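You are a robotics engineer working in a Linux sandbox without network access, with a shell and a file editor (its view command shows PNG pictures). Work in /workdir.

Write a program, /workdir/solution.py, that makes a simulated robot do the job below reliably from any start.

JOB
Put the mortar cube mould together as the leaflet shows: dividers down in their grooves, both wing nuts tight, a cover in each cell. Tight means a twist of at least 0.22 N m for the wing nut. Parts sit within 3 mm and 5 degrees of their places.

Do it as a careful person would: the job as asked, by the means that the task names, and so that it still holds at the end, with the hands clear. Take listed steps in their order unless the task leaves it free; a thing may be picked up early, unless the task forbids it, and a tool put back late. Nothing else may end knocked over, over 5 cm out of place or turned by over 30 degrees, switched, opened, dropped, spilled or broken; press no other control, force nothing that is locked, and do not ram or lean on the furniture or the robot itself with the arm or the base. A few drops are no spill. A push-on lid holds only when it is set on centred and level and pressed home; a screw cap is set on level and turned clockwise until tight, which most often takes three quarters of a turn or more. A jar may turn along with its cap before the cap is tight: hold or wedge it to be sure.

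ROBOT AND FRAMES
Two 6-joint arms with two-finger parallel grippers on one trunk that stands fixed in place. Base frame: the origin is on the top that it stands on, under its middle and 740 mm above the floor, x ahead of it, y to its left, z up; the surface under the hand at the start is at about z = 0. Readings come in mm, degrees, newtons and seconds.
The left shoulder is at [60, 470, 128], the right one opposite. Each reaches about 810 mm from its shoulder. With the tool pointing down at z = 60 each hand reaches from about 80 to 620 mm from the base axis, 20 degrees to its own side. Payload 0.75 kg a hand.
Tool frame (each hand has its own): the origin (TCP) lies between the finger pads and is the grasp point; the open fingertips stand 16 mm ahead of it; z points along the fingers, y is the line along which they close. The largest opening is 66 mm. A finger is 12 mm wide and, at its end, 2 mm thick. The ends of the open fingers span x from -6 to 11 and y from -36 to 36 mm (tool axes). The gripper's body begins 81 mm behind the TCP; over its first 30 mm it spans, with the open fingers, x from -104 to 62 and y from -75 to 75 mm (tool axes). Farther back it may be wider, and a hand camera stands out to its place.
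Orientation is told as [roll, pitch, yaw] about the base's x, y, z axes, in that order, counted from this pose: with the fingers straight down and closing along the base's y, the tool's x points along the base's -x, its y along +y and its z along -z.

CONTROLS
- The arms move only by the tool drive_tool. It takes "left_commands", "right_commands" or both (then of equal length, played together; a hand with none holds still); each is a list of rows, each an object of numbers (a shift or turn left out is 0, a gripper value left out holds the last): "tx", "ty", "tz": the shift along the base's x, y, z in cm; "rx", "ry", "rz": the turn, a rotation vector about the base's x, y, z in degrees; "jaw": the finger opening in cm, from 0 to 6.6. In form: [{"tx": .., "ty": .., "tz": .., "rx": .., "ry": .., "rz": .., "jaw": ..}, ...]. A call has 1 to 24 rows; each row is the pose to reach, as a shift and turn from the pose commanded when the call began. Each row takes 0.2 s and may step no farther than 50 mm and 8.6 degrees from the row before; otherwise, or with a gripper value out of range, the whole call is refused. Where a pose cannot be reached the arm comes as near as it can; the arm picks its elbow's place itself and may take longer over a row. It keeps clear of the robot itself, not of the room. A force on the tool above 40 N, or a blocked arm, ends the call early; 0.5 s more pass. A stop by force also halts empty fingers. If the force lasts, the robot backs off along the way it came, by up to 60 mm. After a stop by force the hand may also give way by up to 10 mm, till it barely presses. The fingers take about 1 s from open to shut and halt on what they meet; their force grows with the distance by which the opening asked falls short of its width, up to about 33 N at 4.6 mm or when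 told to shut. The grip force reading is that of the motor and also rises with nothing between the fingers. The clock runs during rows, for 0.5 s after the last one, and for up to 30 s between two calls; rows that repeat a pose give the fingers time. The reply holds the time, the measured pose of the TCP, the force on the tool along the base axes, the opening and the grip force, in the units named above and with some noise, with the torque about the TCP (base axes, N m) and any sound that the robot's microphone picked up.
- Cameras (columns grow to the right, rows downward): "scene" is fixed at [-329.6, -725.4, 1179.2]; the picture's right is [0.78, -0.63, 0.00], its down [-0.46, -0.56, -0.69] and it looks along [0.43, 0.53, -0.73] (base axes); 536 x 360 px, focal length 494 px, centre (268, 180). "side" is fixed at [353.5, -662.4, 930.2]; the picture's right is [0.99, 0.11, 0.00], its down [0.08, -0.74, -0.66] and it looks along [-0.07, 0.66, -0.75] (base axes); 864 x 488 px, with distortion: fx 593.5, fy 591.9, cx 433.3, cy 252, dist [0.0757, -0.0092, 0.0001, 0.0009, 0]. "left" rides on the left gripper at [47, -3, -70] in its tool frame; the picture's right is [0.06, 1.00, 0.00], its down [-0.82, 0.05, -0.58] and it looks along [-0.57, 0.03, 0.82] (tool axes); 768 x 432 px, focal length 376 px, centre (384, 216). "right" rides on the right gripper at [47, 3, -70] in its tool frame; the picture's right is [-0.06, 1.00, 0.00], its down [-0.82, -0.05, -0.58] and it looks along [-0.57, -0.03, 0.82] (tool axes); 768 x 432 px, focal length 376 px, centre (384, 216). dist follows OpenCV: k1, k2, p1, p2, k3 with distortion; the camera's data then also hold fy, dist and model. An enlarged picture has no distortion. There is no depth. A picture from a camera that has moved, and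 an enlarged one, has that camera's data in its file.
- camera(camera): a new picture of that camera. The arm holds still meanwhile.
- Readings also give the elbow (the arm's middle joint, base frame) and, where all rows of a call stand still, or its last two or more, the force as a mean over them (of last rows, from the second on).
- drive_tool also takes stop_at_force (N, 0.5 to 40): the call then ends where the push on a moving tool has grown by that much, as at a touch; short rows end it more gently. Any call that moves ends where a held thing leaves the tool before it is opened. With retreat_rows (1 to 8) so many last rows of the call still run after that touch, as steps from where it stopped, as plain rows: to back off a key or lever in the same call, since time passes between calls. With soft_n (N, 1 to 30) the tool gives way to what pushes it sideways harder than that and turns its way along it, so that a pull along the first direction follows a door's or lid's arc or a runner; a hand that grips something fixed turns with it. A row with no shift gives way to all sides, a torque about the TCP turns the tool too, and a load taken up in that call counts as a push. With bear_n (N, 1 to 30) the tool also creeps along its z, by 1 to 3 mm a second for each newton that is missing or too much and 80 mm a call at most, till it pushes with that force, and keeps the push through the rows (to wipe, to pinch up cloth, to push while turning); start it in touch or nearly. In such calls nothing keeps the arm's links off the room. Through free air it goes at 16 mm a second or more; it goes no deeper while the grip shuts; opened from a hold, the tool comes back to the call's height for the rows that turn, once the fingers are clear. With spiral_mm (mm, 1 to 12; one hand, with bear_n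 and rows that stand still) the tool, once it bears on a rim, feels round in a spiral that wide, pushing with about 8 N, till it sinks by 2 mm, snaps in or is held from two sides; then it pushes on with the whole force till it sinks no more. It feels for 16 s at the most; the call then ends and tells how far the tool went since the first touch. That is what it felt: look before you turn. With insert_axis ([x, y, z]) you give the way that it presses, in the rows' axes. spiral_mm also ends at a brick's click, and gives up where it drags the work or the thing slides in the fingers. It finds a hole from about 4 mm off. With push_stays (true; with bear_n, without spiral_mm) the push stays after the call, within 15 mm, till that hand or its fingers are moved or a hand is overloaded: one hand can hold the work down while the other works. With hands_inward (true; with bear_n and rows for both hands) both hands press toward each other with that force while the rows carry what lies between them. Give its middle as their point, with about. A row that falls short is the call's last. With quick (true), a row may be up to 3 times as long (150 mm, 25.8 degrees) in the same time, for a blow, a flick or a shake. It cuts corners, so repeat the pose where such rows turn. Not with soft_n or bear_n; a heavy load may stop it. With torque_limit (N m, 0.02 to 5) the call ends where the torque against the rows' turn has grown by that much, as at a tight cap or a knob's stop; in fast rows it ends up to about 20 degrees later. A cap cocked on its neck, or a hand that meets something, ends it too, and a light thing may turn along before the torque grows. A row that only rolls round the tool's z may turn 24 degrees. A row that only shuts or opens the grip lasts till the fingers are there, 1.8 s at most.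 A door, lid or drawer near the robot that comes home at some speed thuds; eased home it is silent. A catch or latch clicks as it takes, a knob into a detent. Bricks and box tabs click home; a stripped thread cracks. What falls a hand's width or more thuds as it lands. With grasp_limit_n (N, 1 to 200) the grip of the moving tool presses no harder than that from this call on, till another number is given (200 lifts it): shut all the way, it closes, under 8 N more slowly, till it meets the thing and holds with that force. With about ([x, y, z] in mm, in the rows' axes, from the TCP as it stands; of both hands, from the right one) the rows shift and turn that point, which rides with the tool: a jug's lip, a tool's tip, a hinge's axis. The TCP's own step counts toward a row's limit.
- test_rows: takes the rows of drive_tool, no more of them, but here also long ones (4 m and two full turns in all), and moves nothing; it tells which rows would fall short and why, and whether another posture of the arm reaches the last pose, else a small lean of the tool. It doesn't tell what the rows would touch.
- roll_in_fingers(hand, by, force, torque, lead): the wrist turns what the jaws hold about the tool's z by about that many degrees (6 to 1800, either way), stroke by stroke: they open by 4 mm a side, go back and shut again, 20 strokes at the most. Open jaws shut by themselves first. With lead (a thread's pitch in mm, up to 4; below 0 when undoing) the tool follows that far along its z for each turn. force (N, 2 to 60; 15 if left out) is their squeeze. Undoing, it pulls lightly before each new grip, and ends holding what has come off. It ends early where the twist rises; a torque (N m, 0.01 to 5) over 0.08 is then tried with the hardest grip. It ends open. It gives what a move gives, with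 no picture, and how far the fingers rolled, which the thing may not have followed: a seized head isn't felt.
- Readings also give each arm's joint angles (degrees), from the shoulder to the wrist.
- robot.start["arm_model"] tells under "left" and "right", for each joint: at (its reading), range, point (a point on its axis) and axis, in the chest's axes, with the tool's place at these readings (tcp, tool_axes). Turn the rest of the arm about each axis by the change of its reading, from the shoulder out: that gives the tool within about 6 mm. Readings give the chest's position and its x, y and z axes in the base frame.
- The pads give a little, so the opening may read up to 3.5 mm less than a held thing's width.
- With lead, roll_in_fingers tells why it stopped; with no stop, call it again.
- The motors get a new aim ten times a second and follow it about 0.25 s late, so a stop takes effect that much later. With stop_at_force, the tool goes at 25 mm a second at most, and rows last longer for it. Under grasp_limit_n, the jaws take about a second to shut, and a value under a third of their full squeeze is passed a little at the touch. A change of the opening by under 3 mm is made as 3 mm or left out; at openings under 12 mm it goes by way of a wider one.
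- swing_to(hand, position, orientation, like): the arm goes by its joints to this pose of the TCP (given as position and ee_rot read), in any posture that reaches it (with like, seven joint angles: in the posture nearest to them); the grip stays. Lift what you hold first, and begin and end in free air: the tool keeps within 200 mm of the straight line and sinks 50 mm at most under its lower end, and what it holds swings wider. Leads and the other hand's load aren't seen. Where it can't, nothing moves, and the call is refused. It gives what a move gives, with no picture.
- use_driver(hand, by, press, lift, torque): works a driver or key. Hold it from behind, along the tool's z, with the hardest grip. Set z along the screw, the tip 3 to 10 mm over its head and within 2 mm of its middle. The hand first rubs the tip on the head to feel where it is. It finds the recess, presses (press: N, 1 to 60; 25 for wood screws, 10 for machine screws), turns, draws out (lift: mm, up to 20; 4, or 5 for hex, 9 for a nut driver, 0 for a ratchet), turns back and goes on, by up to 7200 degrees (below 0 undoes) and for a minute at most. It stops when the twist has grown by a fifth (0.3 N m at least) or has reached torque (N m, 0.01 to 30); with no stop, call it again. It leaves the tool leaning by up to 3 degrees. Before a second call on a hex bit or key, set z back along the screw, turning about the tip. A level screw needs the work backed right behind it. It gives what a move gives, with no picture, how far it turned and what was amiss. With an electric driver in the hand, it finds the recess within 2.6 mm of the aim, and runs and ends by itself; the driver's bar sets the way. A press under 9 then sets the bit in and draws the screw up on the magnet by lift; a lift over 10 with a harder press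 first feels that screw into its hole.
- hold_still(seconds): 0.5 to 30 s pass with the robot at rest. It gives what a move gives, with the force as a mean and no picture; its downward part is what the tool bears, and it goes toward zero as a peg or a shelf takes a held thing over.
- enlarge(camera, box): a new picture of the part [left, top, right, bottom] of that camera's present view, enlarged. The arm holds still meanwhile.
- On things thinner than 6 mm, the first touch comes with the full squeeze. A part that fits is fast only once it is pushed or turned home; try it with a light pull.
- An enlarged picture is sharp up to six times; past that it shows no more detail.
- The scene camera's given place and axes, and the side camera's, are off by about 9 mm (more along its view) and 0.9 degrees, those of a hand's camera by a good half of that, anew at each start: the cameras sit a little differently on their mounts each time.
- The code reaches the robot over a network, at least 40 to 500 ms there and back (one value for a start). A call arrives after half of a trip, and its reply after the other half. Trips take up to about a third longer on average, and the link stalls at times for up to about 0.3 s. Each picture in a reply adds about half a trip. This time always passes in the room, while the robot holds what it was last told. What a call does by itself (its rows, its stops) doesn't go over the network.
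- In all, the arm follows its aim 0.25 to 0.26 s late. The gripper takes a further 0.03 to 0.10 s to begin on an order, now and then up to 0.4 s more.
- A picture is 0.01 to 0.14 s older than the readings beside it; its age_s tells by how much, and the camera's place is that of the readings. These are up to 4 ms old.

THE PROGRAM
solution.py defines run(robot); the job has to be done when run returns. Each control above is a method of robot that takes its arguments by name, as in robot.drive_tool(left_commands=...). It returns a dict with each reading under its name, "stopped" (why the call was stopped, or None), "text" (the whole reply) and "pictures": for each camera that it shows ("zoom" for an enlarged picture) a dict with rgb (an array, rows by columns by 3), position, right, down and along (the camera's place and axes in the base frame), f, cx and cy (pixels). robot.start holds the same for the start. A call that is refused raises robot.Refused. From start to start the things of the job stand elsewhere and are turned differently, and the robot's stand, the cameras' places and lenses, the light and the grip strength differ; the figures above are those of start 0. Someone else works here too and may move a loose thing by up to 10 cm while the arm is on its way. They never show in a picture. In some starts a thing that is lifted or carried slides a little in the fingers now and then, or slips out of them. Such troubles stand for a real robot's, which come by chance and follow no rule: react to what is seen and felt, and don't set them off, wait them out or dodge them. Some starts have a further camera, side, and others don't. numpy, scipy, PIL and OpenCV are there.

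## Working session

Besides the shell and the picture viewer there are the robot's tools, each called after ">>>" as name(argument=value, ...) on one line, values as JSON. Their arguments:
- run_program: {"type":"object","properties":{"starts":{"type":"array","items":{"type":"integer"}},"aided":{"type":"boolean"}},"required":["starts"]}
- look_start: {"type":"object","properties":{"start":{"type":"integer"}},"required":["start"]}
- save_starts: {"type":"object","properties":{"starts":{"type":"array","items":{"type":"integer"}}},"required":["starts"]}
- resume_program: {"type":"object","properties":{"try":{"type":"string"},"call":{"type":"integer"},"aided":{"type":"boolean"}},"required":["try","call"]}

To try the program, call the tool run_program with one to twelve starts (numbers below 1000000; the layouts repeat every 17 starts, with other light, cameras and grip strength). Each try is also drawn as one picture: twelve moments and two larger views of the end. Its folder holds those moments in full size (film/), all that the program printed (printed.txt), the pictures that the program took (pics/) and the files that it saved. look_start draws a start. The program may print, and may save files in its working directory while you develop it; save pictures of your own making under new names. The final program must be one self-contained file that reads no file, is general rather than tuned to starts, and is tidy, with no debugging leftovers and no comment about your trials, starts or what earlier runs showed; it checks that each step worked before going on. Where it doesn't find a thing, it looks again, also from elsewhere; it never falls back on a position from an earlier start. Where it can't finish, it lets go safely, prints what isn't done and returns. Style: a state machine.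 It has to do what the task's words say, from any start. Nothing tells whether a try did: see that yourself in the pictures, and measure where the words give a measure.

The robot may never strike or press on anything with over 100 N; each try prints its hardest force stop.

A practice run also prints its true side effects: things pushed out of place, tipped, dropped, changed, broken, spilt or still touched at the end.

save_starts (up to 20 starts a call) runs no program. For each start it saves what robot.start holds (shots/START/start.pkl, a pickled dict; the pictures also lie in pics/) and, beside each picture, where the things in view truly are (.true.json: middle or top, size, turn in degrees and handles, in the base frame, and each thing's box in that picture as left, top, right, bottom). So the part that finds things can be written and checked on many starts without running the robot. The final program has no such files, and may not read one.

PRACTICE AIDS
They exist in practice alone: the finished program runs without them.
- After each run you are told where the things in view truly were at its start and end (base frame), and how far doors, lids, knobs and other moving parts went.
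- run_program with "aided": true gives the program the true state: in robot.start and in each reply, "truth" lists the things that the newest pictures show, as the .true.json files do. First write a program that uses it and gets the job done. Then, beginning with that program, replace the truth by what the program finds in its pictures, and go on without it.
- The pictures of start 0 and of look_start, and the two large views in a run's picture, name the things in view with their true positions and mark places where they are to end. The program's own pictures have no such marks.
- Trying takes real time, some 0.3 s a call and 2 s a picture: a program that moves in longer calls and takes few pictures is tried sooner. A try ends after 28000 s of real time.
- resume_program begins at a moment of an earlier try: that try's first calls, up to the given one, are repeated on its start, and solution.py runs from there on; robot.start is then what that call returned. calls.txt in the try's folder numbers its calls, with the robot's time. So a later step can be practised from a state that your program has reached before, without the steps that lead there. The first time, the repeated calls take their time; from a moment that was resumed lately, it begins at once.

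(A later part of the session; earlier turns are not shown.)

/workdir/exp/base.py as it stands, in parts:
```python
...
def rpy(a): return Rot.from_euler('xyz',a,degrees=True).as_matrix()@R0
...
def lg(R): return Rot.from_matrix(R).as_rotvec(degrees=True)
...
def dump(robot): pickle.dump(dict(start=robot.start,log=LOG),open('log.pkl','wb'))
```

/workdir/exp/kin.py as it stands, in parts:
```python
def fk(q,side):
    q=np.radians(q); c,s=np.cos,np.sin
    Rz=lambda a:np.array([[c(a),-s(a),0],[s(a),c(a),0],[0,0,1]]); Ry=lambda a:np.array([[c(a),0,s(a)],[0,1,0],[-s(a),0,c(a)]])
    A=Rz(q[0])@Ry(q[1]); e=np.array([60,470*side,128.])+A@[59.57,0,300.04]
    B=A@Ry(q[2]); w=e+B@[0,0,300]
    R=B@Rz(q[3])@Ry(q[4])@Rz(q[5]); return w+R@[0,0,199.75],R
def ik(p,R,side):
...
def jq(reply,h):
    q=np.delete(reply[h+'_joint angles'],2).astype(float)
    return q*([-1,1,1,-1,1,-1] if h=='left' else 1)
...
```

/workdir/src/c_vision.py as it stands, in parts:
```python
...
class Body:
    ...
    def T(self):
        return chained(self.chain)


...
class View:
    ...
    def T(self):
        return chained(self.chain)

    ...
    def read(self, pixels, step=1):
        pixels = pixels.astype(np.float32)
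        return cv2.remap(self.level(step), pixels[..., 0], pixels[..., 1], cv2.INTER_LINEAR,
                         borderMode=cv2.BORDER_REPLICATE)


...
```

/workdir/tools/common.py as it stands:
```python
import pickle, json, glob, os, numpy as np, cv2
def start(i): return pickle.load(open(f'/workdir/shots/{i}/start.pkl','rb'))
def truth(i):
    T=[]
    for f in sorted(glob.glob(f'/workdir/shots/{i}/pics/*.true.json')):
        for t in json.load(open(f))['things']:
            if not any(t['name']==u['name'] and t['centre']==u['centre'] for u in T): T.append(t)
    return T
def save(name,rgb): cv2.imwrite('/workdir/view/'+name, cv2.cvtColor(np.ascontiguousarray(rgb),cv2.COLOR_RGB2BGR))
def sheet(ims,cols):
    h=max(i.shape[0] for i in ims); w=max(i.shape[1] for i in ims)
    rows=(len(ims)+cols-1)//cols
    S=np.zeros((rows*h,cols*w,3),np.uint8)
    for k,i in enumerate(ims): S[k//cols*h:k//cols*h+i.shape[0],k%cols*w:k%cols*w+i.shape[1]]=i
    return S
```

```bash
cd /workdir; cat tools/t5.py; cat > tools/t7.py <<'E'
from dev import *
exec(open('/workdir/exp/base.py').read()); exec(open('/workdir/exp/kin.py').read())
L=pickle.load(open('/workdir/runs/007_start2/log.pkl','rb'))
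h,sd='left',1
prev=None
for l in L:
    if l['tag'] in('near stair',):
        r=l['r']; q=jq(r,h); q2=ik(np.array(r[h+'_position']),rpy(r[h+'_ee_rot']),sd)
        if prev is None: prev=l['q'][h]
        print('%6.1f'%r['time_s'],'%5.2f'%(l['q'][h]-prev)[0],q-l['q'][h],q2-q,np.array(r[h+'_force']))
print(L[5]['r'].keys())
E
cd tools; python t7.py | head -60
```

```text
import sys; exec(open('/workdir/exp/base.py').read()); exec(open('/workdir/exp/kin.py').read())
np.set_printoptions(precision=2,suppress=True,linewidth=200)
ims=[]
for f in sys.argv[1:]:
  L=pickle.load(open(f,'rb'))
  for h,sd in (('left',1),('right',-1)):
    E=np.array([(ik(np.array(l['r'][h+'_position']),rpy(l['r'][h+'_ee_rot']),sd)+jq(l['r'],h))/2-l['q'][h] for l in L])
    im=np.full((330,1500,3),255,np.uint8); sx=1490/len(L)
    for v in (-1.5,-1,-.5,0,.5,1,1.5,2): cv2.line(im,(0,int(190-v*85)),(1500,int(190-v*85)),(200,200,200) if v else (0,0,0),1)
    for i,l in enumerate(L):
        if i==0 or l['tag']!=L[i-1]['tag'] and 'after' not in l['tag'] and 'pre' not in l['tag']: cv2.line(im,(int(i*sx),0),(int(i*sx),330),(220,220,220),1); cv2.putText(im,l['tag'].split()[1][:2],(int(i*sx),12),0,.4,(0,0,0))
    for j,c in enumerate([(0,0,255),(0,160,0),(255,0,0),(0,180,220),(200,0,200),(128,128,128)]):
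        cv2.polylines(im,[np.c_[np.arange(len(L))*sx,190-E[:,j]*85].astype(np.int32)],False,c,1,cv2.LINE_AA)
    ims.append(im)
cv2.imwrite('/workdir/view/a.png',np.vstack(ims))
 301.4  0.00 [ 0.02  0.07  0.47 -0.55 -0.1   0.02] [ 0.05 -0.02 -0.02  0.02 -0.03  0.05] [-0.6 -1.  -2.3]
 302.3  0.15 [ 0.17 -0.08  0.52 -0.7  -0.25  0.07] [-0.02 -0.02  0.02  0.02  0.03  0.07] [-2.8  1.9 -3.7]
 303.2  0.30 [ 0.42 -0.23  0.67 -0.85  0.1   0.82] [-0.06  0.   -0.    0.06 -0.06  0.02] [-7.5  5.  -7.7]
 304.1  0.45 [ 0.27 -0.38  0.72 -0.6  -0.05  0.77] [ 0.    0.   -0.06 -0.05  0.01 -0.09] [-7.8  7.  -6. ]
 305.0  0.60 [ 0.12 -0.53  0.77 -0.65 -0.2   0.62] [ 0.    0.02 -0.02 -0.05  0.02 -0.01] [-3.9  3.6 -2.9]
 306.0  0.75 [ 0.37 -0.68  0.82 -0.8  -0.05  0.77] [ 0.   -0.05  0.05 -0.01 -0.09  0.08] [-9.   6.6 -6.6]
 306.9  0.90 [ 0.22 -0.63  0.67 -0.55  0.1   0.62] [-0.01 -0.06  0.02 -0.05 -0.15 -0.01] [-8.8  8.1 -5.7]
 307.8  1.05 [ 0.17 -0.68  0.62 -0.7  -0.05  0.47] [-0.03  0.01  0.03 -0.02 -0.02 -0.04] [-9.   6.9 -5.6]
 308.8  1.20 [ 0.32 -0.83  0.77 -0.85 -0.2   0.62] [ 0.01 -0.05  0.03 -0.05 -0.06  0.  ] [-7.6  5.1 -4.4]
 309.7  1.35 [ 0.17 -0.68  0.52 -0.6   0.25  0.47] [ 0.01  0.02  0.05 -0.02 -0.05  0.01] [-7.8  7.2 -5.3]
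 310.6  1.50 [ 0.22 -0.73  0.67 -0.75  0.1   0.52] [ 0.06 -0.06 -0.01 -0.02 -0.02 -0.04] [-7.8  6.4 -2.6]
 311.5  1.65 [ 0.27 -0.88  0.72 -0.9  -0.05  0.47] [-0.03  0.01  0.01 -0.02 -0.01 -0.03] [-7.7  5.7 -2.2]
 312.4  1.80 [ 0.22 -0.63  0.57 -0.65  0.3   0.42] [ 0.   -0.03  0.03 -0.02 -0.08 -0.08] [-10.    7.3  -5.4]
 313.3  1.95 [ 0.17 -0.58  0.62 -0.8   0.15  0.27] [ 0.03 -0.05 -0.03  0.01 -0.02 -0.05] [-10.9   6.8  -5.3]
 314.3  2.10 [ 0.42 -0.73  0.67 -0.95  0.    0.42] [-0.03  0.01  0.03  0.03 -0.04 -0.02] [-7.2  4.4 -3.7]
 315.2  2.25 [ 0.27 -0.58  0.62 -0.6  -0.05  0.27] [-0.01 -0.03 -0.02 -0.08  0.03  0.02] [-10.2   7.4  -5.8]
 316.1  2.40 [ 0.42 -0.73  0.67 -0.75 -0.1   0.52] [ 0.06 -0.05  0.08 -0.06 -0.06 -0.01] [-8.4  6.  -4.8]
 317.0  2.55 [ 0.37 -0.48  0.52 -0.6   0.35  0.37] [-0.05 -0.05  0.06  0.07 -0.15 -0.  ] [-8.8  7.2 -5.4]
 317.9  2.40 [ 0.52 -0.23  0.27 -0.45  0.4   0.52] [ 0.02 -0.06  0.08 -0.02 -0.03  0.08] [-1.8  3.1 -0.1]
 318.8  2.25 [ 0.47 -0.08  0.12 -0.3   0.55  0.57] [-0.04 -0.04  0.02  0.06 -0.01 -0.09] [-1.8  3.2  0.7]
 319.7  2.10 [ 0.62  0.07 -0.03 -0.45  0.7   0.72] [-0.04  0.01 -0.08 -0.06  0.08 -0.1 ] [-1.3  1.1  1.4]
 320.6  1.95 [ 0.57  0.22 -0.18 -0.4   0.45  0.57] [-0.01  0.01 -0.   -0.01 -0.01  0.03] [ 6.5 -4.2  2.8]
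 321.6  1.80 [ 0.42  0.37 -0.23 -0.25  0.6   0.52] [-0.04 -0.06 -0.    0.07 -0.06 -0.11] [ 3.6 -1.5  1.5]
 322.5  1.65 [ 0.47  0.52 -0.38 -0.4   0.75  0.57] [ 0.03 -0.05 -0.04 -0.05  0.01 -0.06] [ 3.  -1.4  0.9]
 323.4  1.50 [ 0.42  0.67 -0.43 -0.25  0.6   0.52] [-0.02 -0.1   0.04 -0.03 -0.05 -0.03] [ 9.  -6.5  4. ]
 324.3  1.35 [ 0.57  0.72 -0.38 -0.6   0.65  0.67] [-0.03  0.01  0.    0.05 -0.08 -0.05] [ 9.3 -8.6  4.1]
 325.2  1.20 [ 0.62  0.87 -0.43 -0.45  0.7   0.82] [-0.02  0.    0.06  0.05 -0.12 -0.04] [ 9.3 -7.   2.6]
 326.1  1.05 [ 0.47  1.02 -0.48 -0.3   0.75  0.77] [ 0.02 -0.01 -0.01  0.04 -0.04 -0.09] [ 8.  -6.1  1.8]
 327.2  0.90 [ 0.62  1.07 -0.33 -0.55  0.5   0.92] [ 0.04  0.06 -0.05 -0.05 -0.03 -0.07] [11.3 -8.6  3.4]
 328.1  0.75 [ 0.67  1.02 -0.48 -0.4   0.65  1.07] [ 0.05 -0.01  0.07 -0.02 -0.11 -0.07] [11.  -8.8  3. ]
 328.9  0.60 [ 0.52  1.17 -0.43 -0.25  0.8   0.92] [-0.05  0.01 -0.08  0.   -0.07 -0.07] [ 8.4 -7.1  2.4]
 329.9  0.45 [ 0.67  1.22 -0.48 -0.5   0.65  0.67] [ 0.03 -0.06  0.03 -0.03 -0.11  0.1 ] [11.4 -7.9  3.8]
 330.8  0.30 [ 0.52  1.27 -0.53 -0.35  0.8   0.62] [ 0.03 -0.02 -0.03 -0.04 -0.09 -0.09] [10.9 -8.   3.4]
 331.7  0.15 [ 0.67  1.32 -0.58 -0.5   0.65  0.67] [-0.07 -0.04  0.04 -0.03 -0.06 -0.03] [10.4 -9.3  2.9]
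 332.6  0.00 [ 0.52  1.27 -0.53 -0.45  0.8   0.72] [-0.04 -0.02  0.03  0.06 -0.08 -0.09] [11.1 -9.7  2.5]
 333.5 -0.15 [ 0.57  1.22 -0.48 -0.6   0.65  0.77] [ 0.02 -0.    0.05 -0.03 -0.01 -0.04] [10.6 -8.5  2.7]
 334.5 -0.30 [ 0.32  1.17 -0.33 -0.45  0.5   0.62] [ 0.08 -0.08  0.06 -0.02 -0.06 -0.07] [10.5 -9.1  3.9]
 335.4 -0.45 [ 0.37  1.02 -0.28 -0.3   0.55  0.57] [-0.02  0.05  0.02 -0.03  0.05 -0.07] [10.3 -9.8  3.8]
 336.3 -0.60 [ 0.42  1.07 -0.23 -0.45  0.5   0.72] [ 0.04 -0.06  0.04 -0.04 -0.09 -0.03] [  9.4 -10.1   4.3]
 337.2 -0.75 [ 0.57  1.12 -0.28 -0.3   0.65  0.87] [-0.04  0.01 -0.01 -0.05 -0.11 -0.11] [ 9.4 -8.1  3. ]
 338.1 -0.90 [ 0.62  1.17 -0.33 -0.55  0.5   0.62] [ 0.02  0.01 -0.01 -0.04 -0.01 -0.04] [10.8 -8.6  3.4]
 339.0 -1.05 [ 0.47  1.22 -0.38 -0.4   0.65  0.47] [ 0.06  0.03 -0.01 -0.04 -0.04  0.  ] [ 9.1 -8.1  1.6]
 339.9 -1.20 [ 0.62  1.17 -0.33 -0.55  0.5   0.62] [ 0.06 -0.07  0.06 -0.05 -0.05 -0.01] [ 9.8 -8.7  2.8]
 340.9 -1.35 [ 0.67  1.22 -0.38 -0.4   0.65  0.77] [ 0.   -0.05  0.03 -0.05 -0.04 -0.07] [ 9.9 -7.8  2.2]
 341.8 -1.50 [ 0.72  1.17 -0.33 -0.55  0.5   0.82] [-0.02  0.04 -0.07 -0.03  0.03 -0.  ] [11.  -8.   3.7]
 342.7 -1.65 [ 0.57  1.12 -0.38 -0.4   0.65  0.77] [ 0.03  0.01  0.01 -0.06 -0.02  0.05] [10.6 -9.   3.2]
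 343.6 -1.80 [ 0.62  1.07 -0.33 -0.55  0.6   0.92] [ 0.04  0.01  0.01  0.05 -0.08  0.01] [ 9.7 -8.8  3.2]
 344.5 -1.95 [ 0.57  1.12 -0.18 -0.4   0.55  0.87] [ 0.02 -0.03  0.04 -0.05 -0.06  0.03] [10.1 -8.3  2.8]
 345.4 -2.10 [ 0.62  0.97 -0.13 -0.45  0.5   0.72] [ 0.04  0.01 -0.   -0.02 -0.04  0.01] [ 9.6 -8.3  4. ]
 346.3 -2.25 [ 0.57  1.12 -0.28 -0.3   0.65  0.57] [-0.06  0.02  0.02 -0.02 -0.07 -0.09] [10.3 -9.1  3. ]
 347.2 -2.40 [ 0.62  1.07 -0.23 -0.45  0.5   0.72] [-0.04 -0.1   0.06 -0.02 -0.03 -0.08] [10.1 -8.9  3. ]
 348.1 -2.55 [ 0.67  1.02 -0.18 -0.6   0.45  0.87] [ 0.04 -0.09 -0.   -0.   -0.04 -0.11] [10.2 -9.1  4. ]
 349.0 -2.70 [ 0.62  1.07 -0.23 -0.45  0.4   0.92] [-0.01  0.02 -0.01 -0.03 -0.04 -0.04] [ 9.8 -7.9  4. ]
 349.9 -2.85 [ 0.37  1.12 -0.38 -0.3   0.45  0.67] [ 0.04 -0.01  0.07 -0.04  0.    0.01] [10.6 -9.2  2.9]
 350.8 -2.70 [ 0.22  0.97 -0.13 -0.45  0.3   0.52] [-0.   -0.05  0.03 -0.04 -0.02 -0.03] [ 6.8 -7.3  0.4]
 351.7 -2.55 [ 0.37  0.82  0.02 -0.6   0.15  0.67] [-0.01 -0.01 -0.01 -0.05 -0.   -0.04] [  7.3 -10.3   3.3]
 352.6 -2.40 [ 0.22  0.67  0.17 -0.75  0.    0.52] [ 0.04 -0.04  0.02 -0.05 -0.01 -0.09] [ 3.3 -4.8 -1.1]
 353.6 -2.25 [ 0.47  0.52  0.32 -0.9  -0.15  0.67] [ 0.02 -0.07  0.05 -0.06  0.01  0.  ] [ 2.5 -4.2 -1.7]
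 354.4 -2.10 [ 0.32  0.27  0.47 -0.55  0.1   0.52] [-0.    0.04 -0.04 -0.05 -0.02  0.02] [-1.1  1.5 -5.3]
 355.4 -1.95 [ 0.27  0.12  0.52 -0.7  -0.05  0.37] [ 0.01  0.05  0.   -0.05  0.02  0.02] [-0.3  0.  -2.2]
```

```bash
cd /workdir; cat > tools/t7.py <<'E'
from dev import *
exec(open('/workdir/exp/base.py').read()); exec(open('/workdir/exp/kin.py').read())
def joints(q,sd):
    q=np.radians(q); c,s=np.cos,np.sin
    Rz=lambda a:np.array([[c(a),-s(a),0],[s(a),c(a),0],[0,0,1]]); Ry=lambda a:np.array([[c(a),0,s(a)],[0,1,0],[-s(a),0,c(a)]])
    o=np.array([60,470*sd,128.]); A=Rz(q[0])@Ry(q[1]); e=o+A@[59.57,0,300.04]; B=A@Ry(q[2]); w=e+B@[0,0,300]; C=B@Rz(q[3]); Rr=C@Ry(q[4])@Rz(q[5])
    return np.array([o,o,e,w,w,w]),np.array([Z,A[:,1],A[:,1],B[:,2],C[:,1],Rr[:,2]]),Rr
L=pickle.load(open('/workdir/runs/007_start2/log.pkl','rb'))
h,sd='left',1
ims=[]
for name in('far','near'):
  rows=[]
  for l in L:
    if l['tag'].startswith(name):
        r=l['r']; q=jq(r,h); p=np.array(r[h+'_position']); q2=ik(p,rpy(r[h+'_ee_rot']),sd); O,A,Rr=joints(q,sd)
        tau=np.cross(A,p-O)@np.array(r[h+'_force'])/1000+A@r[h+'_torque']
        rows.append((l['tag'],r['time_s'],(q+q2)/2-l['q'][h],tau))
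  im=np.full((400,1500,3),255,np.uint8)
  E=np.array([r[2] for r in rows]); T=np.array([r[3] for r in rows])
  for j in range(6):
    s=np.abs(T[:,j]).max(); cv2.putText(im,'%.2f'%s,(250*j+10,20),0,.5,(0,0,0))
    cv2.line(im,(250*j+125,0),(250*j+125,400),(200,200,200)); cv2.line(im,(0,200),(1500,200),(200,200,200))
    for r in rows: cv2.circle(im,(int(250*j+125+r[2][j]*80),int(200-r[3][j]/s*180)),2,(0,0,255) if 'stair' in r[0] else (255,0,0) if 'hold' in r[0] or 'zero' in r[0] else (0,160,0),-1)
  ims.append(im)
  for r in rows:
    if name=='near' and 'stair' not in r[0]: print(r[0].ljust(12),r[1],r[2],r[3])
cv2.imwrite('/workdir/view/a.png',np.vstack(ims))
E
cd tools; python t7.py | head -60
```

```text
near go      246.8 [-0.02  1.12 -0.29 -0.4   0.35 -0.02] [-0.64 -0.34 -4.62 -0.49 -2.46 -0.04]
near zero    247.7 [ 0.04  0.95 -0.1  -0.4   0.28 -0.02] [-0.3  -0.25 -4.24 -0.31 -2.28 -0.09]
near zero    248.6 [ 0.04  0.94 -0.08 -0.4   0.27 -0.01] [-0.   -0.28 -4.16 -0.11 -2.25 -0.04]
near zero    249.5 [ 0.05  0.93 -0.01 -0.4   0.26 -0.  ] [-0.4  -0.01 -3.76 -0.33 -2.15 -0.02]
near zero    250.4 [ 0.05  0.91  0.   -0.4   0.26 -0.  ] [-0.03 -0.03 -3.55 -0.11 -2.   -0.06]
near zero    251.3 [ 0.05  0.9   0.02 -0.4   0.25 -0.  ] [-0.17  0.2  -2.9  -0.23 -1.75 -0.08]
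near zero    252.2 [ 0.08  0.84  0.08 -0.4   0.21  0.03] [-0.19  0.34 -3.03 -0.18 -1.96 -0.03]
near zero    253.1 [ 0.08  0.83  0.14 -0.4   0.21  0.03] [ 0.16  0.28 -2.62  0.01 -1.67 -0.07]
near zero    254.0 [ 0.09  0.79  0.18 -0.42  0.16  0.04] [-0.16  0.13 -2.76 -0.14 -1.66 -0.01]
near zero    254.9 [ 0.09  0.79  0.18 -0.42  0.16  0.05] [-0.03  0.33 -2.4  -0.03 -1.55 -0.  ]
near zero    255.8 [ 0.1   0.78  0.19 -0.42  0.16  0.05] [ 0.01  0.27 -2.23 -0.01 -1.44 -0.02]
near zero    256.7 [ 0.09  0.72  0.19 -0.42  0.12  0.05] [-0.2   0.3  -2.22 -0.19 -1.45 -0.04]
near zero    257.6 [ 0.1   0.72  0.25 -0.42  0.12  0.05] [ 0.07  0.33 -2.34 -0.04 -1.57 -0.04]
near hold    268.3 [ 0.13  0.52  0.23 -0.4   0.11  0.03] [ 0.25  0.31 -1.17  0.15 -0.88 -0.02]
near hold    279.1 [ 0.16  0.42  0.31 -0.41  0.04  0.06] [-0.11  0.09 -1.   -0.09 -0.67 -0.02]
near hold    289.8 [ 0.16  0.31  0.32 -0.38  0.04  0.05] [-0.01  0.18 -0.41 -0.02 -0.37 -0.02]
near hold    300.5 [ 0.17  0.21  0.32 -0.39  0.03  0.06] [-0.08  0.11 -0.56 -0.09 -0.42 -0.04]
near creep   369.2 [ 0.26 -0.65  0.61 -0.69 -0.07  0.24] [-0.07  0.41  3.47 -0.16  1.67 -0.06]
near creep   371.9 [ 0.28 -0.57  0.5  -0.69 -0.04  0.27] [-0.12  0.32  2.68 -0.14  1.26 -0.04]
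near creep   374.6 [ 0.31 -0.58  0.44 -0.71 -0.01  0.29] [-0.26  0.04  1.95 -0.26  1.   -0.06]
near creep   377.3 [ 0.3  -0.53  0.33 -0.69  0.04  0.29] [-0.22 -0.05  1.44 -0.2   0.76 -0.03]
near creep   380.0 [ 0.34 -0.48  0.32 -0.64  0.05  0.27] [-0.03  0.01  1.28 -0.1   0.68 -0.05]
near creep   382.8 [ 0.35 -0.48  0.31 -0.64  0.05  0.28] [-0.11 -0.14  0.94 -0.15  0.56 -0.04]
near creep   385.5 [ 0.35 -0.47  0.26 -0.64  0.11  0.29] [ 0.09 -0.09  0.98  0.02  0.61 -0.02]
near creep   388.2 [ 0.36 -0.46  0.26 -0.64  0.1   0.29] [-0.29 -0.05  0.86 -0.24  0.5  -0.03]
near creep   403.9 [ 0.36 -0.37  0.26 -0.63  0.11  0.34] [ 0.14 -0.07  0.7   0.07  0.46 -0.04]
near creep   419.6 [ 0.39 -0.29  0.26 -0.61  0.12  0.36] [-0.02 -0.06  0.41 -0.06  0.27 -0.05]
near creep   435.3 [ 0.38 -0.2   0.24 -0.6   0.15  0.35] [ 0.01 -0.01  0.66 -0.06  0.38 -0.06]
near pre     436.4 [ 0.19 -0.67 -0.36 -0.78  0.01  0.24] [-0.52 -1.69 -2.33 -0.47 -0.8  -0.08]
near dither  441.9 [ 0.46  0.23  0.26 -0.54  0.2   0.57] [ 0.3  -0.13 -2.09  0.37 -0.89  0.06]
near after   447.8 [ 0.4   0.17  0.32 -0.54  0.15  0.56] [-0.18  0.26 -1.3   0.03 -0.72  0.06]
near pre     448.9 [ 0.58  1.1   0.74 -0.38  0.61  0.57] [0.29 2.34 2.1  0.4  0.32 0.1 ]
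near dither  454.4 [ 0.37  0.31  0.22 -0.55  0.22  0.34] [ 0.35  0.72  1.17  0.15 -0.01  0.01]
near after   460.1 [ 0.34  0.3   0.21 -0.5   0.23  0.29] [-0.1   0.23 -0.21 -0.13 -0.33  0.02]
near pre     461.2 [ 0.08 -0.59 -0.27 -0.79 -0.09  0.06] [-0.16 -1.63 -1.74 -0.27 -0.45 -0.06]
near dither  466.7 [ 0.35  0.11  0.23 -0.57  0.12  0.31] [-0.09  0.11  0.37 -0.1  -0.11 -0.01]
near after   472.4 [ 0.36  0.11  0.15 -0.57  0.2   0.31] [ 0.09  0.47  0.35  0.02 -0.23 -0.01]
near pre     473.5 [ 0.48  0.59  0.65 -0.44  0.42  0.54] [0.3  1.86 2.52 0.4  0.82 0.07]
near dither  479.1 [ 0.36  0.25  0.22 -0.62  0.24  0.64] [ 0.07  0.92  0.92 -0.03 -0.34 -0.05]
near after   484.8 [ 0.39  0.24  0.14 -0.62  0.33  0.66] [-0.06  0.72  0.59 -0.09 -0.35 -0.03]
```

View /workdir/view/a.png

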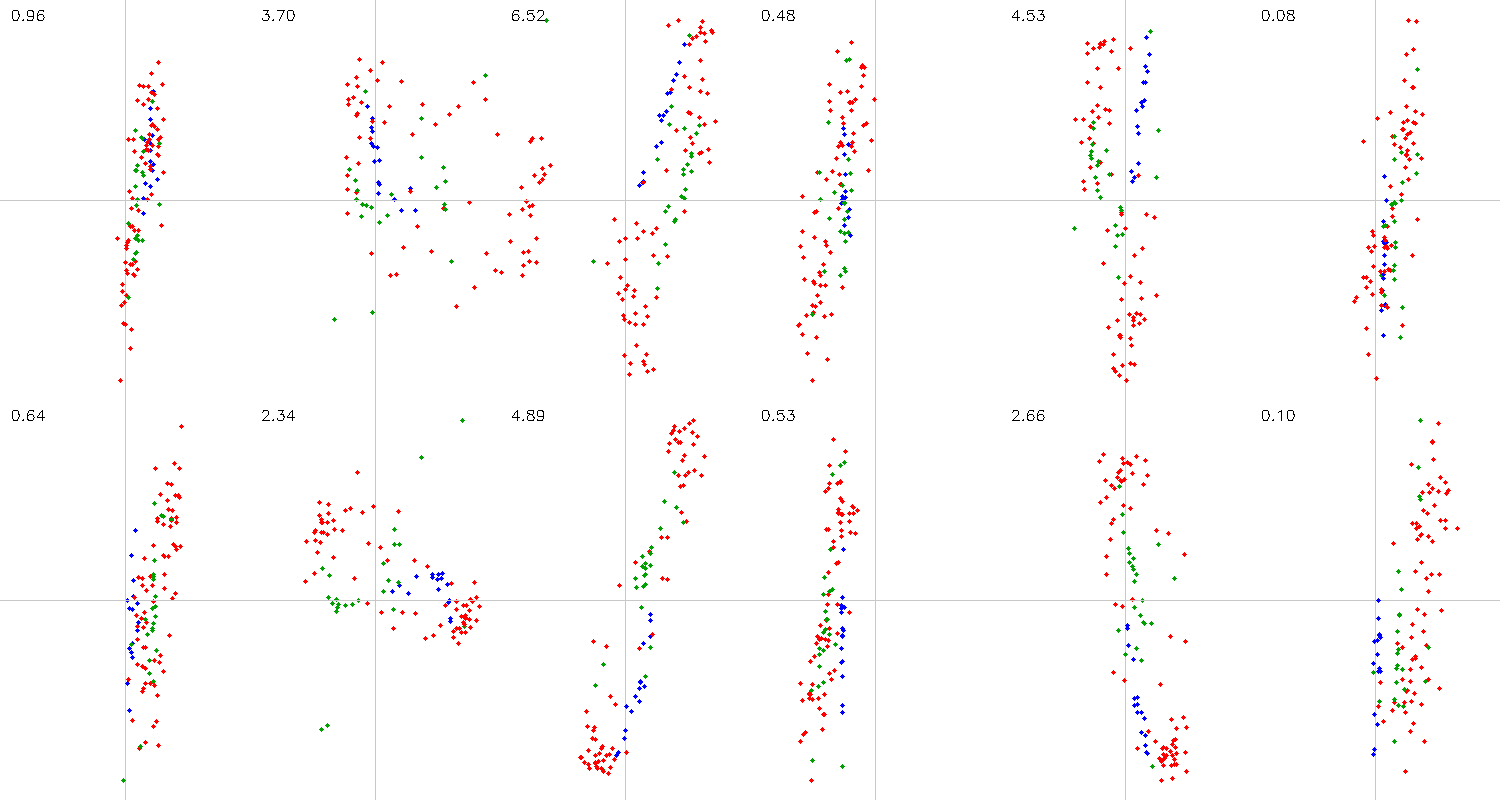

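```bash
cd /workdir/tools; sed -i 's|tau=np.cross(A,p-O)@np.array(r\[h+._force.\])/1000+A@r\[h+._torque.\]|tau=np.cross(A,O[3]-O)@np.array(r[h+"_force"])/1000+A@r[h+"_torque"]|' t7.py; python t7.py | head -0; cat > t8.py <<'E'
exec(open('t7.py').read().split("h,sd='left',1")[0])
h,sd='left',1
k=0
for l in L:
    if l['tag']=='near stair':
        r=l['r']; q=jq(r,h); p=np.array(r[h+'_position']); q2=ik(p,rpy(r[h+'_ee_rot']),sd); O,A,Rr=joints(q,sd)
        tau=np.cross(A,O[3]-O)@np.array(r[h+"_force"])/1000+A@r[h+"_torque"]
        pc,Rc=fk(l['q'][h],sd)
        if k<40: print((q+q2)/2-l['q'][h],tau,(p-pc),lg(rpy(r[h+'_ee_rot'])@Rc.T))
        k+=1
E
python t8.py
```

```text
[ 0.04  0.06  0.46 -0.54 -0.11  0.04] [-0.29  0.74  0.63 -0.02 -0.01 -0.06] [-2.2   0.14 -2.56] [-0.11  0.62  0.14]
[ 0.16 -0.08  0.53 -0.69 -0.23  0.1 ] [-0.09  0.07  1.04 -0.02 -0.29 -0.07] [-2.39  0.19 -2.23] [-0.32  0.61  0.18]
[ 0.39 -0.22  0.67 -0.82  0.07  0.83] [-0.42 -0.09  2.52 -0.02 -0.4  -0.01] [-3.09  1.82 -2.19] [-0.23  0.89 -0.28]
[ 0.27 -0.37  0.69 -0.62 -0.04  0.72] [-0.08 -0.9   2.21 -0.09 -0.32  0.03] [-2.88  1.66 -1.36] [-0.29  0.62 -0.25]
[ 0.12 -0.52  0.76 -0.67 -0.19  0.61] [ 0.01 -0.5   1.08 -0.11 -0.16 -0.01] [-3.58  0.98 -1.13] [-0.45  0.52 -0.31]
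[ 0.37 -0.7   0.85 -0.8  -0.09  0.81] [-0.31 -0.93  2.36 -0.04 -0.38 -0.05] [-3.57  2.21 -0.6 ] [-0.57  0.56 -0.28]
[ 0.21 -0.66  0.68 -0.58  0.03  0.61] [ 0.03 -1.36  2.21 -0.12 -0.33 -0.02] [-3.25  1.73  0.13] [-0.46  0.38 -0.25]
[ 0.15 -0.67  0.64 -0.71 -0.06  0.45] [-0.25 -1.22  2.14 -0.09 -0.32 -0.04] [-3.54  0.94  0.27] [-0.58  0.41 -0.11]
[ 0.32 -0.85  0.79 -0.87 -0.23  0.62] [-0.32 -1.03  1.67 -0.13 -0.28 -0.08] [-3.42  1.35  0.6 ] [-0.87  0.35 -0.08]
[ 0.17 -0.66  0.55 -0.61  0.23  0.47] [ 0.05 -1.21  1.94 -0.06 -0.38 -0.01] [-3.61  1.66  0.63] [-0.37  0.5  -0.14]
[ 0.25 -0.76  0.67 -0.76  0.09  0.5 ] [-0.08 -1.65  1.38 -0.07 -0.12 -0.05] [-3.69  1.76  0.85] [-0.58  0.49 -0.01]
[ 0.25 -0.87  0.73 -0.91 -0.05  0.45] [-0.2  -1.66  1.22 -0.12 -0.12 -0.06] [-4.06  1.15  0.88] [-0.79  0.47  0.02]
[ 0.22 -0.64  0.59 -0.66  0.26  0.38] [-0.3  -1.54  2.12 -0.12 -0.36 -0.06] [-3.74  1.84  0.51] [-0.38  0.57  0.05]
[ 0.18 -0.6   0.61 -0.79  0.14  0.24] [-0.61 -1.63  2.12 -0.08 -0.36 -0.05] [-3.81  1.23  0.34] [-0.5   0.59  0.18]
[ 0.4  -0.72  0.69 -0.94 -0.02  0.41] [-0.39 -1.01  1.45 -0.12 -0.24 -0.05] [-3.48  1.61  0.26] [-0.71  0.57  0.22]
[ 0.26 -0.59  0.61 -0.64 -0.03  0.28] [-0.33 -1.44  2.25 -0.07 -0.36 -0.03] [-3.05  1.39  0.19] [-0.51  0.43  0.14]
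[ 0.45 -0.75  0.71 -0.78 -0.13  0.51] [-0.27 -1.23  1.79 -0.02 -0.36 -0.03] [-2.82  2.17  0.32] [-0.72  0.41  0.17]
[ 0.34 -0.5   0.55 -0.56  0.28  0.37] [-0.03 -1.29  2.04 -0.11 -0.37 -0.06] [-2.98  2.44 -0.06] [-0.22  0.55  0.09]
[ 0.53 -0.26  0.31 -0.46  0.39  0.56] [ 0.34 -0.39  0.64  0.04  0.36  0.04] [-1.62  3.07 -0.18] [-0.06  0.67  0.07]
[ 0.45 -0.1   0.13 -0.27  0.55  0.52] [ 0.36 -0.74  0.34  0.01  0.28  0.04] [-1.05  2.89 -0.01] [0.2  0.61 0.03]
[ 0.6   0.08 -0.07 -0.48  0.74  0.67] [-0.01 -0.52  0.04  0.11  0.32  0.  ] [-0.78  2.51  0.16] [0.12 0.93 0.12]
[ 0.56  0.23 -0.18 -0.4   0.45  0.58] [ 0.32  1.14 -1.13  0.01  0.25  0.04] [ 0.59  1.63 -0.36] [0.03 0.67 0.08]
[ 0.4   0.34 -0.23 -0.21  0.57  0.46] [ 0.33  0.55 -0.53  0.01  0.18  0.08] [ 0.46  1.54 -0.49] [0.29 0.6  0.04]
[ 0.48  0.5  -0.4  -0.43  0.76  0.54] [ 0.3   0.45 -0.49  0.11  0.01 -0.01] [ 0.44  1.15 -0.42] [0.21 0.92 0.13]
[ 0.41  0.63 -0.41 -0.26  0.58  0.5 ] [ 0.34  1.67 -1.6   0.03  0.4   0.02] [ 0.91  0.76 -1.15] [ 0.3   0.76 -0.01]
[ 0.55  0.73 -0.37 -0.58  0.61  0.64] [-0.09  2.03 -1.73  0.11  0.42  0.01] [ 0.79  0.66 -2.07] [0.22 1.07 0.07]
[ 0.61  0.88 -0.4  -0.43  0.64  0.8 ] [ 0.24  2.22 -1.25  0.15  0.39  0.06] [ 1.38  1.25 -2.8 ] [ 0.43  1.09 -0.07]
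[ 0.48  1.02 -0.48 -0.28  0.73  0.72] [ 0.2   1.96 -1.05  0.1   0.24  0.06] [ 1.46  1.04 -2.93] [ 0.64  1.11 -0.1 ]
[ 0.64  1.1  -0.35 -0.58  0.49  0.88] [ 0.33  2.5  -1.73  0.09  0.36  0.04] [ 1.55  0.63 -4.17] [ 0.39  1.32 -0.03]
[ 0.69  1.02 -0.44 -0.41  0.6   1.03] [ 0.23  2.42 -1.8   0.11  0.15  0.04] [ 2.03  1.41 -3.4 ] [ 0.47  1.15 -0.17]
[ 0.49  1.18 -0.47 -0.25  0.77  0.88] [ 0.06  2.03 -1.26  0.11  0.29  0.07] [ 1.52  0.88 -3.73] [ 0.77  1.21 -0.31]
[ 0.68  1.19 -0.46 -0.51  0.6   0.72] [ 0.49  2.36 -1.75  0.11  0.42  0.09] [ 1.92  0.86 -3.96] [0.48 1.29 0.06]
[ 0.53  1.27 -0.54 -0.37  0.76  0.57] [ 0.43  2.39 -1.63  0.14  0.4   0.04] [ 1.71  0.62 -3.89] [0.68 1.3  0.12]
[ 0.63  1.31 -0.56 -0.52  0.62  0.65] [ 0.01  2.68 -1.51  0.12  0.41  0.06] [ 1.81  0.19 -4.13] [0.53 1.34 0.09]
[ 0.5   1.27 -0.51 -0.42  0.76  0.67] [ 0.08  2.96 -1.48  0.12  0.39  0.06] [ 1.2   0.54 -4.16] [ 0.74  1.35 -0.05]
[ 0.58  1.22 -0.45 -0.61  0.65  0.75] [ 0.26  2.67 -1.41  0.13  0.43  0.05] [ 1.   0.4 -4.3] [0.54 1.47 0.01]
[ 0.36  1.14 -0.3  -0.46  0.47  0.58] [ 0.17  2.33 -1.83  0.    0.38  0.02] [ 0.6   0.15 -4.43] [ 0.54  1.24 -0.03]
[ 0.36  1.05 -0.27 -0.31  0.58  0.53] [-0.04  2.45 -1.82 -0.02  0.38  0.04] [ 0.31  0.69 -4.37] [ 0.75  1.24 -0.07]
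[ 0.44  1.04 -0.21 -0.47  0.46  0.7 ] [-0.27  2.17 -1.97  0.08  0.35  0.01] [ 0.51  0.53 -4.4 ] [ 0.51  1.22 -0.11]
[ 0.55  1.13 -0.28 -0.32  0.6   0.81] [ 0.12  2.23 -1.51  0.13  0.33  0.07] [ 1.22  1.07 -4.54] [ 0.72  1.23 -0.15]Exception ignored on flushing sys.stdout:
BrokenPipeError: [Errno 32] Broken pipe
```

View /workdir/view/a.png

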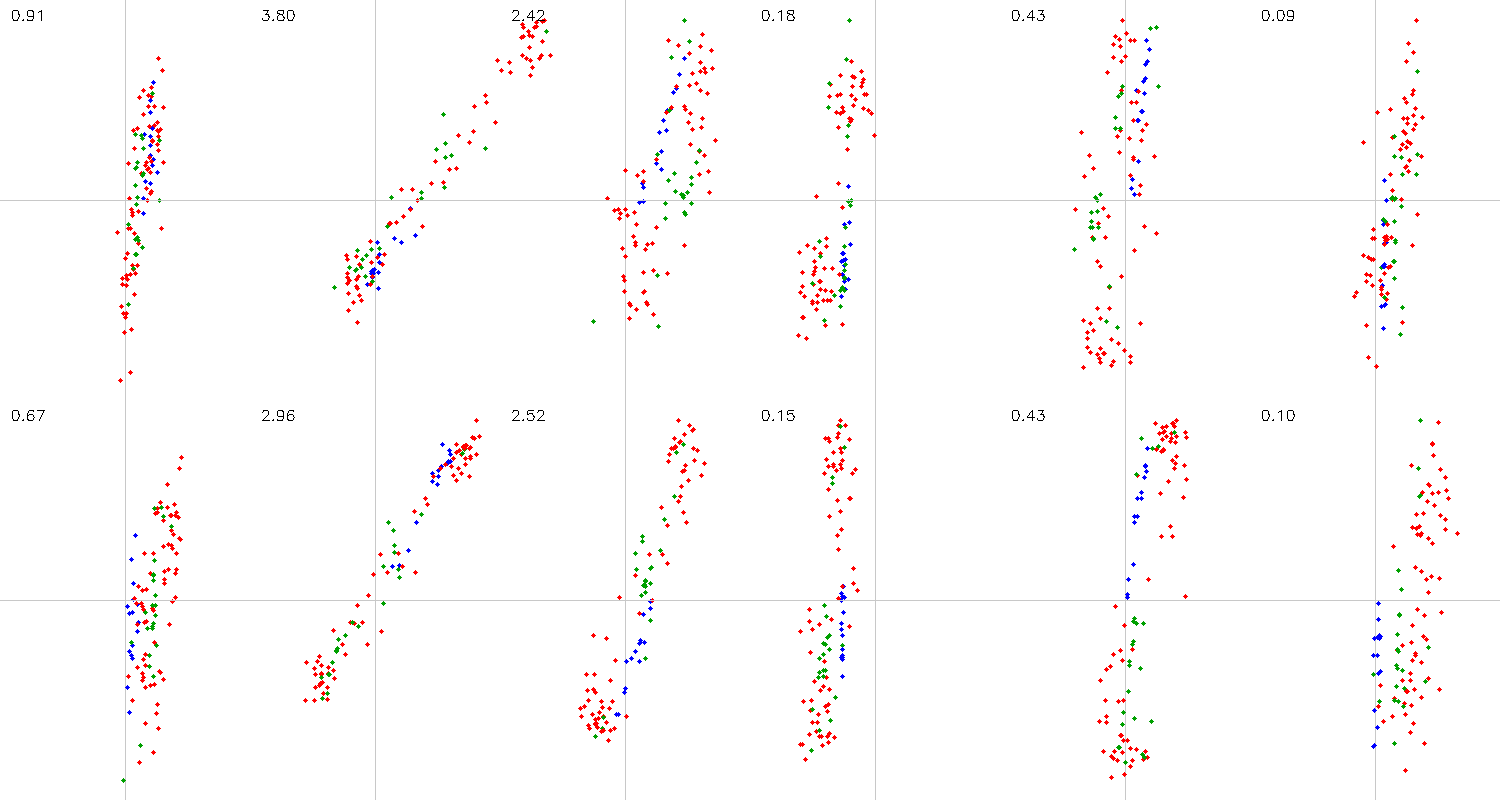

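```bash
cd /workdir; cat > exp/e4.py <<'E'
def run(robot):
    out=[]
    def call(tag,rows,**kw):
        r=robot.drive_tool(left_commands=[dict(zip(('tx','ty','tz','rx','ry','rz'),map(float,np.r_[np.array(v[:3])/10,v[3:]]))) for v in rows],**kw)
        out.append((tag,np.array(rows[-1],float),{k:v for k,v in r.items() if k!='text'})); return r
    call('pre',[[0,0,-10*k,0,0,0] for k in range(1,9)])
    for tag,v,n in (('y',[0,.2,0,0,0,0],40),('y-',[0,-.13,0,0,0,0],40),('rz',[0,0,0,0,0,.1],30),('rz-',[0,0,0,0,0,-.07],30),('rx',[0,0,0,.1,0,0],30),('ry',[0,0,0,0,.1,0],30),('z',[0,0,-.4,0,0,0],30),('y7',[0,.7,0,0,0,0],15),('rz7',[0,0,0,0,0,.7],15)):
        for k in range(n): r=call(tag,[v])
    print(r['text'])
    pickle.dump(out,open('log.pkl','wb'))
E
cat exp/base.py exp/kin.py exp/e4.py > solution.py
```

```text
(no output)
```

>>> run_program(starts=[2])

```text
start 2: the program ran to its end; ended at 240 s after 261 calls; force stops 0; side effects: none; picture: runs/008_start2/film.png
truly, at the start (base frame, mm): mould plate middle [345.0, 42.0, 49.0], turned 88.0 degrees; mould wall middle [493.0, 240.0, 25.0], turned -100.0 degrees; mould wall middle [475.0, -25.0, 25.0], turned 87.0 degrees; divider middle [231.0, 402.0, 31.0], turned -71.0 degrees; divider middle [243.0, 368.0, 31.0], turned -71.0 degrees; divider middle [255.0, 334.0, 31.0], turned -71.0 degrees; divider middle [267.0, 300.0, 31.0], turned -71.0 degrees; filling collar middle [391.0, -209.0, 10.0], turned 169.0 degrees; spacer middle [230.0, 215.0, 10.0], turned 120.0 degrees; spacer middle [186.0, -112.0, 10.0], turned -54.0 degrees; cell cover middle [403.0, 310.0, 20.0], turned 8.0 degrees; cell cover middle [269.0, 485.0, 20.0], turned -111.0 degrees; cell cover middle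 [448.0, 521.0, 20.0], turned -17.0 degrees; wing nut middle [242.0, -32.0, 9.0], turned -150.0 degrees; wing nut middle [189.0, 114.0, 9.0], turned 159.0 degrees; pier brick middle [438.0, -359.0, 17.0], turned 93.0 degrees
truly, at the end (base frame, mm): mould plate middle [345.0, 42.0, 49.0], turned 88.0 degrees; mould wall middle [493.0, 240.0, 25.0], turned -100.0 degrees; mould wall middle [475.0, -25.0, 25.0], turned 87.0 degrees; divider middle [231.0, 402.0, 31.0], turned -71.0 degrees; divider middle [243.0, 368.0, 31.0], turned -71.0 degrees; divider middle [255.0, 334.0, 31.0], turned -71.0 degrees; divider middle [267.0, 300.0, 31.0], turned -71.0 degrees; filling collar middle [391.0, -209.0, 10.0], turned 169.0 degrees; spacer middle [230.0, 215.0, 10.0], turned 120.0 degrees; spacer middle [186.0, -112.0, 10.0], turned -54.0 degrees; cell cover middle [403.0, 310.0, 20.0], turned 8.0 degrees; cell cover middle [269.0, 485.0, 20.0], turned -111.0 degrees; cell cover middle [448.0, 521.0, 20.0], turned -17.0 degrees; wing nut middle [242.0, -32.0, 9.0], turned -150.0 degrees; wing nut middle [189.0, 114.0, 9.0], turned 159.0 degrees; slotted block middle [249.0, 351.0, 8.0], turned -71.0 degrees
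time_s: 239.6
left_position: [310.7, 366.4, 180.9]
left_ee_rot: [3.4, 3.2, 11.1]
left_force: [-2.6, 1.9, -2.2]
left_torque: [-0.12, -0.36, -0.05]
left_finger_gap: 66.0
left_gripper_force: 0.1
left_joint angles: [23.1, -12.7, 0.0, 113.1, -0.9, 84.3, 34.3]
left_elbow: [52.8, 473.0, 433.8]
right_position: [396.6, -469.6, 205.0]
right_ee_rot: [0.1, 0.8, 0.2]
right_force: [0.4, -0.5, 0.3]
right_torque: [0.0, 0.04, 0.03]
right_finger_gap: 66.0
right_gripper_force: 0.0
right_joint angles: [0.0, -3.6, 0.0, 98.6, 0.1, 85.8, -0.2]
right_elbow: [100.9, -470.1, 431.0]
left joints allow a turn about the tool's z of: [210.0, -140.0]
chest position: [-0.1, 0.1, 128.1]
chest axes: [[1.0, 0.0, 0.0], [0.0, 1.0, 0.0], [0.0, 0.0, 1.0]]
```

```bash
cd /workdir/tools; cat > t8.py <<'E'
exec(open('t7.py').read().split("L=pickle")[0])
L=pickle.load(open('/workdir/runs/008_start2/log.pkl','rb'))
last=None
for tag,comp in (('y',1),('y-',1),('rz',5),('rz-',5),('rx',3),('ry',4),('z',2),('y7',1),('rz7',5)):
    i=[k for k,l in enumerate(L) if l[0]==tag]; g=lambda r:np.r_[r['left_position'],r['left_ee_rot']]
    V=np.array([g(L[k][2])-g(L[i[0]-1][2]) for k in i]); print(tag,L[i[0]][1][comp],np.round(V[:,comp],1))
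    if tag in('rx','ry','z','rz'):
        for c in range(6):
            if c!=comp and np.ptp(V[:,c])>.25: print('    ',c,np.round(V[:,c],1))
E
python t8.py
```

```text
y 0.2 [0.  0.  0.  0.  0.1 0.1 0.4 0.4 0.5 0.6 0.7 1.2 1.3 1.4 1.5 1.6 1.7 1.8 3.1 3.2 3.3 3.4 3.5 3.6 3.7 4.1 4.2 4.2 4.4 4.4 4.7 4.8 4.9 5.4 5.5 5.6 5.7 6.9 7.1 7.1]
y- -0.13 [ 0.   0.1  0.1  0.1  0.1  0.1  0.1  0.2  0.2  0.2  0.2  0.2  0.2  0.2  0.3  0.2  0.2  0.2 -0.1 -0.1 -0.2 -0.2 -0.2 -0.5 -1.  -1.1 -1.2 -1.2 -1.3 -1.3 -1.4 -1.4 -1.5 -1.5 -1.5 -1.5 -1.5 -1.5 -1.5
 -1.6]
rz 0.1 [0.1 0.  0.  0.5 0.5 0.5 0.5 0.7 0.8 0.8 0.8 0.8 1.1 1.1 1.1 1.6 1.7 1.7 1.6 1.7 1.7 1.8 1.8 1.8 2.8 2.8 2.8 2.8 2.8 2.9]
     0 [ 0.   0.1  0.2  0.2  0.2  0.2  0.3  0.   0.1  0.1  0.1  0.2  0.2  0.2  0.2  0.2  0.2  0.2  0.1 -0.1 -0.1 -0.1 -0.1 -0.1  0.   0.   0.   0.   0.  -0.2]
     1 [ 0.  -0.1 -0.1 -0.5 -0.6 -0.7 -0.7 -0.7 -0.7 -0.7 -0.7 -0.8 -0.8 -0.8 -0.8 -1.1 -1.1 -1.1 -1.2 -1.6 -1.5 -1.5 -1.5 -1.4 -1.2 -1.3 -1.3 -1.3 -1.4 -1.8]
     2 [0.1 0.2 0.3 0.2 0.3 0.4 0.5 0.6 0.7 0.9 1.  1.2 1.2 1.2 1.2 1.1 1.  1.  1.  0.9 0.8 0.8 0.8 0.8 0.8 0.8 0.9 0.9 0.9 0.9]
rz- -0.07 [ 0.1  0.1  0.1  0.1  0.1  0.1 -0.4 -0.4 -0.4 -0.3 -0.3 -0.3 -0.5 -0.5 -0.5 -0.5 -0.5 -0.6 -1.1 -1.1 -1.1 -1.1 -1.  -1.4 -1.4 -1.4 -1.4 -1.4 -1.4 -1.9]
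rx 0.1 [0.2 0.2 0.3 0.3 0.4 0.4 0.5 0.6 0.6 0.6 1.1 1.1 1.1 1.1 1.1 1.1 1.6 1.6 1.8 1.8 1.8 1.8 2.3 2.3 2.3 2.3 2.3 2.7 2.8 2.8]
     0 [ 0.5  0.6  0.6  0.6  0.7  0.7  0.7  0.7  0.7  0.7 -0.6 -0.5 -0.4 -0.3 -0.3 -0.3 -0.7 -0.6 -0.6 -0.6 -0.6 -0.6 -0.6 -0.5 -0.4 -0.3 -0.2 -0.6 -0.4 -0.4]
     1 [0.6 0.6 0.5 0.5 0.6 0.6 0.6 0.7 0.6 0.6 1.3 1.2 1.1 1.  1.  1.2 1.3 1.4 1.2 1.1 1.1 1.  1.5 1.4 1.4 1.3 1.  0.9 1.1 0.9]
     2 [-0.2 -0.1 -0.1  0.   0.   0.   0.1  0.1  0.2  0.2  0.6  0.7  0.9  1.   1.1  1.2  0.9  1.   1.   1.1  1.1  1.1  0.5  0.7  0.8  1.   1.1  0.9  0.9  0.9]
ry 0.1 [-0.1 -0.1  0.3  0.3  0.3  0.3  0.3  0.3  0.7  0.7  0.7  0.7  0.7  1.5  1.4  1.4  1.4  1.4  1.4  1.4  1.8  1.8  1.8  2.2  2.2  2.1  2.6  2.6  2.6  2.5]
     0 [ 0.   0.  -0.6 -0.4 -0.3 -0.2 -0.2 -0.1 -0.5 -0.3 -0.2 -0.1 -0.2 -1.2 -1.  -0.8 -0.7 -0.5 -0.4 -0.3 -0.9 -0.8 -0.6 -1.  -0.8 -0.6 -1.  -0.9 -0.7 -0.6]
     1 [-0.1 -0.1  0.2  0.1  0.   0.   0.  -0.1  0.1  0.  -0.1 -0.2 -0.1 -0.4 -0.5 -0.5 -0.5 -0.9 -0.9 -0.9 -0.4 -0.4 -0.4 -0.1 -0.4 -0.5 -0.3 -0.4 -0.4 -0.4]
     2 [ 0.   0.1 -0.5 -0.4 -0.2 -0.1 -0.1  0.  -0.7 -0.5 -0.3 -0.2  0.  -0.9 -0.7 -0.5 -0.4 -0.2 -0.1  0.  -0.9 -0.7 -0.6 -0.4 -0.2  0.  -1.1 -0.9 -0.7 -0.2]
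     3 [0.  0.  0.2 0.2 0.2 0.2 0.2 0.1 0.4 0.4 0.4 0.4 0.3 0.4 0.4 0.3 0.3 0.3 0.3 0.3 0.6 0.5 0.5 0.2 0.2 0.2 0.4 0.4 0.4 0.4]
z -0.4 [ 0.1  0.2  0.2  0.2  0.1 -0.1 -0.2 -0.3 -0.4 -0.6 -0.8 -1.2 -1.7 -1.9 -2.2 -2.5 -2.7 -3.  -3.3 -3.8 -4.2 -5.1 -5.4 -5.5 -5.8 -6.2 -6.9 -7.2 -7.4 -8. ]
     0 [0.2 0.3 0.4 0.4 0.5 0.7 0.7 0.7 1.2 1.2 1.2 1.1 1.6 1.5 1.4 1.6 1.5 1.7 1.7 1.5 1.7 1.4 1.3 1.8 1.6 2.  1.7 1.6 1.9 1.6]
     1 [ 0.  -0.1 -0.1 -0.1 -0.1  0.1  0.1  0.1 -0.3 -0.3 -0.4 -0.4 -0.7 -0.6 -0.6 -0.6 -0.6 -0.6 -0.6 -0.7 -0.8 -0.4 -0.4 -0.5 -0.5 -0.9 -0.7 -0.7 -0.8 -0.7]
     4 [ 0.   0.   0.   0.   0.   0.   0.   0.  -0.1 -0.1 -0.1 -0.1 -0.2 -0.2 -0.2 -0.3 -0.2 -0.3 -0.2 -0.2 -0.3 -0.2 -0.1 -0.3 -0.2 -0.3 -0.2 -0.2 -0.3 -0.2]
y7 0.7 [0.  0.1 1.5 1.6 2.  3.3 3.7 3.8 5.9 6.  6.8 7.5 8.3 8.9 9.7]
rz7 0.7 [ 0.1  0.9  1.8  2.4  3.2  4.2  4.4  5.4  6.   6.9  7.2  7.9  8.7  9.5 10.2]
```

```bash
cd /workdir; cat > exp/e4.py <<'E'
def run(robot):
    out=[]
    def call(tag,rows,**kw):
        r=robot.drive_tool(left_commands=[dict(zip(('tx','ty','tz','rx','ry','rz'),map(float,np.r_[np.array(v[:3])/10,v[3:]]))) for v in rows],**kw)
        r0={k:v for k,v in r.items() if k!='text'}
        r=robot.hold_still(seconds=20)
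        out.append((tag,np.array(rows[-1],float),{k:v for k,v in r.items() if k!='text'},r0)); return r
    call('pre',[[0,0,-10*k,0,0,0] for k in range(1,9)])
    for k in range(3): call('pre',[[0]*6])
    for tag,v,n in (('y',[0,.25,0,0,0,0],24),('y-',[0,-.25,0,0,0,0],16),('rz',[0,0,0,0,0,.1],20),('rz-',[0,0,0,0,0,-.1],16),('ry',[0,0,0,0,.1,0],20)):
        for k in range(n): r=call(tag,[v])
    pickle.dump(out,open('log.pkl','wb'))
E
cat exp/base.py exp/kin.py exp/e4.py > solution.py
```

```text
(no output)
```

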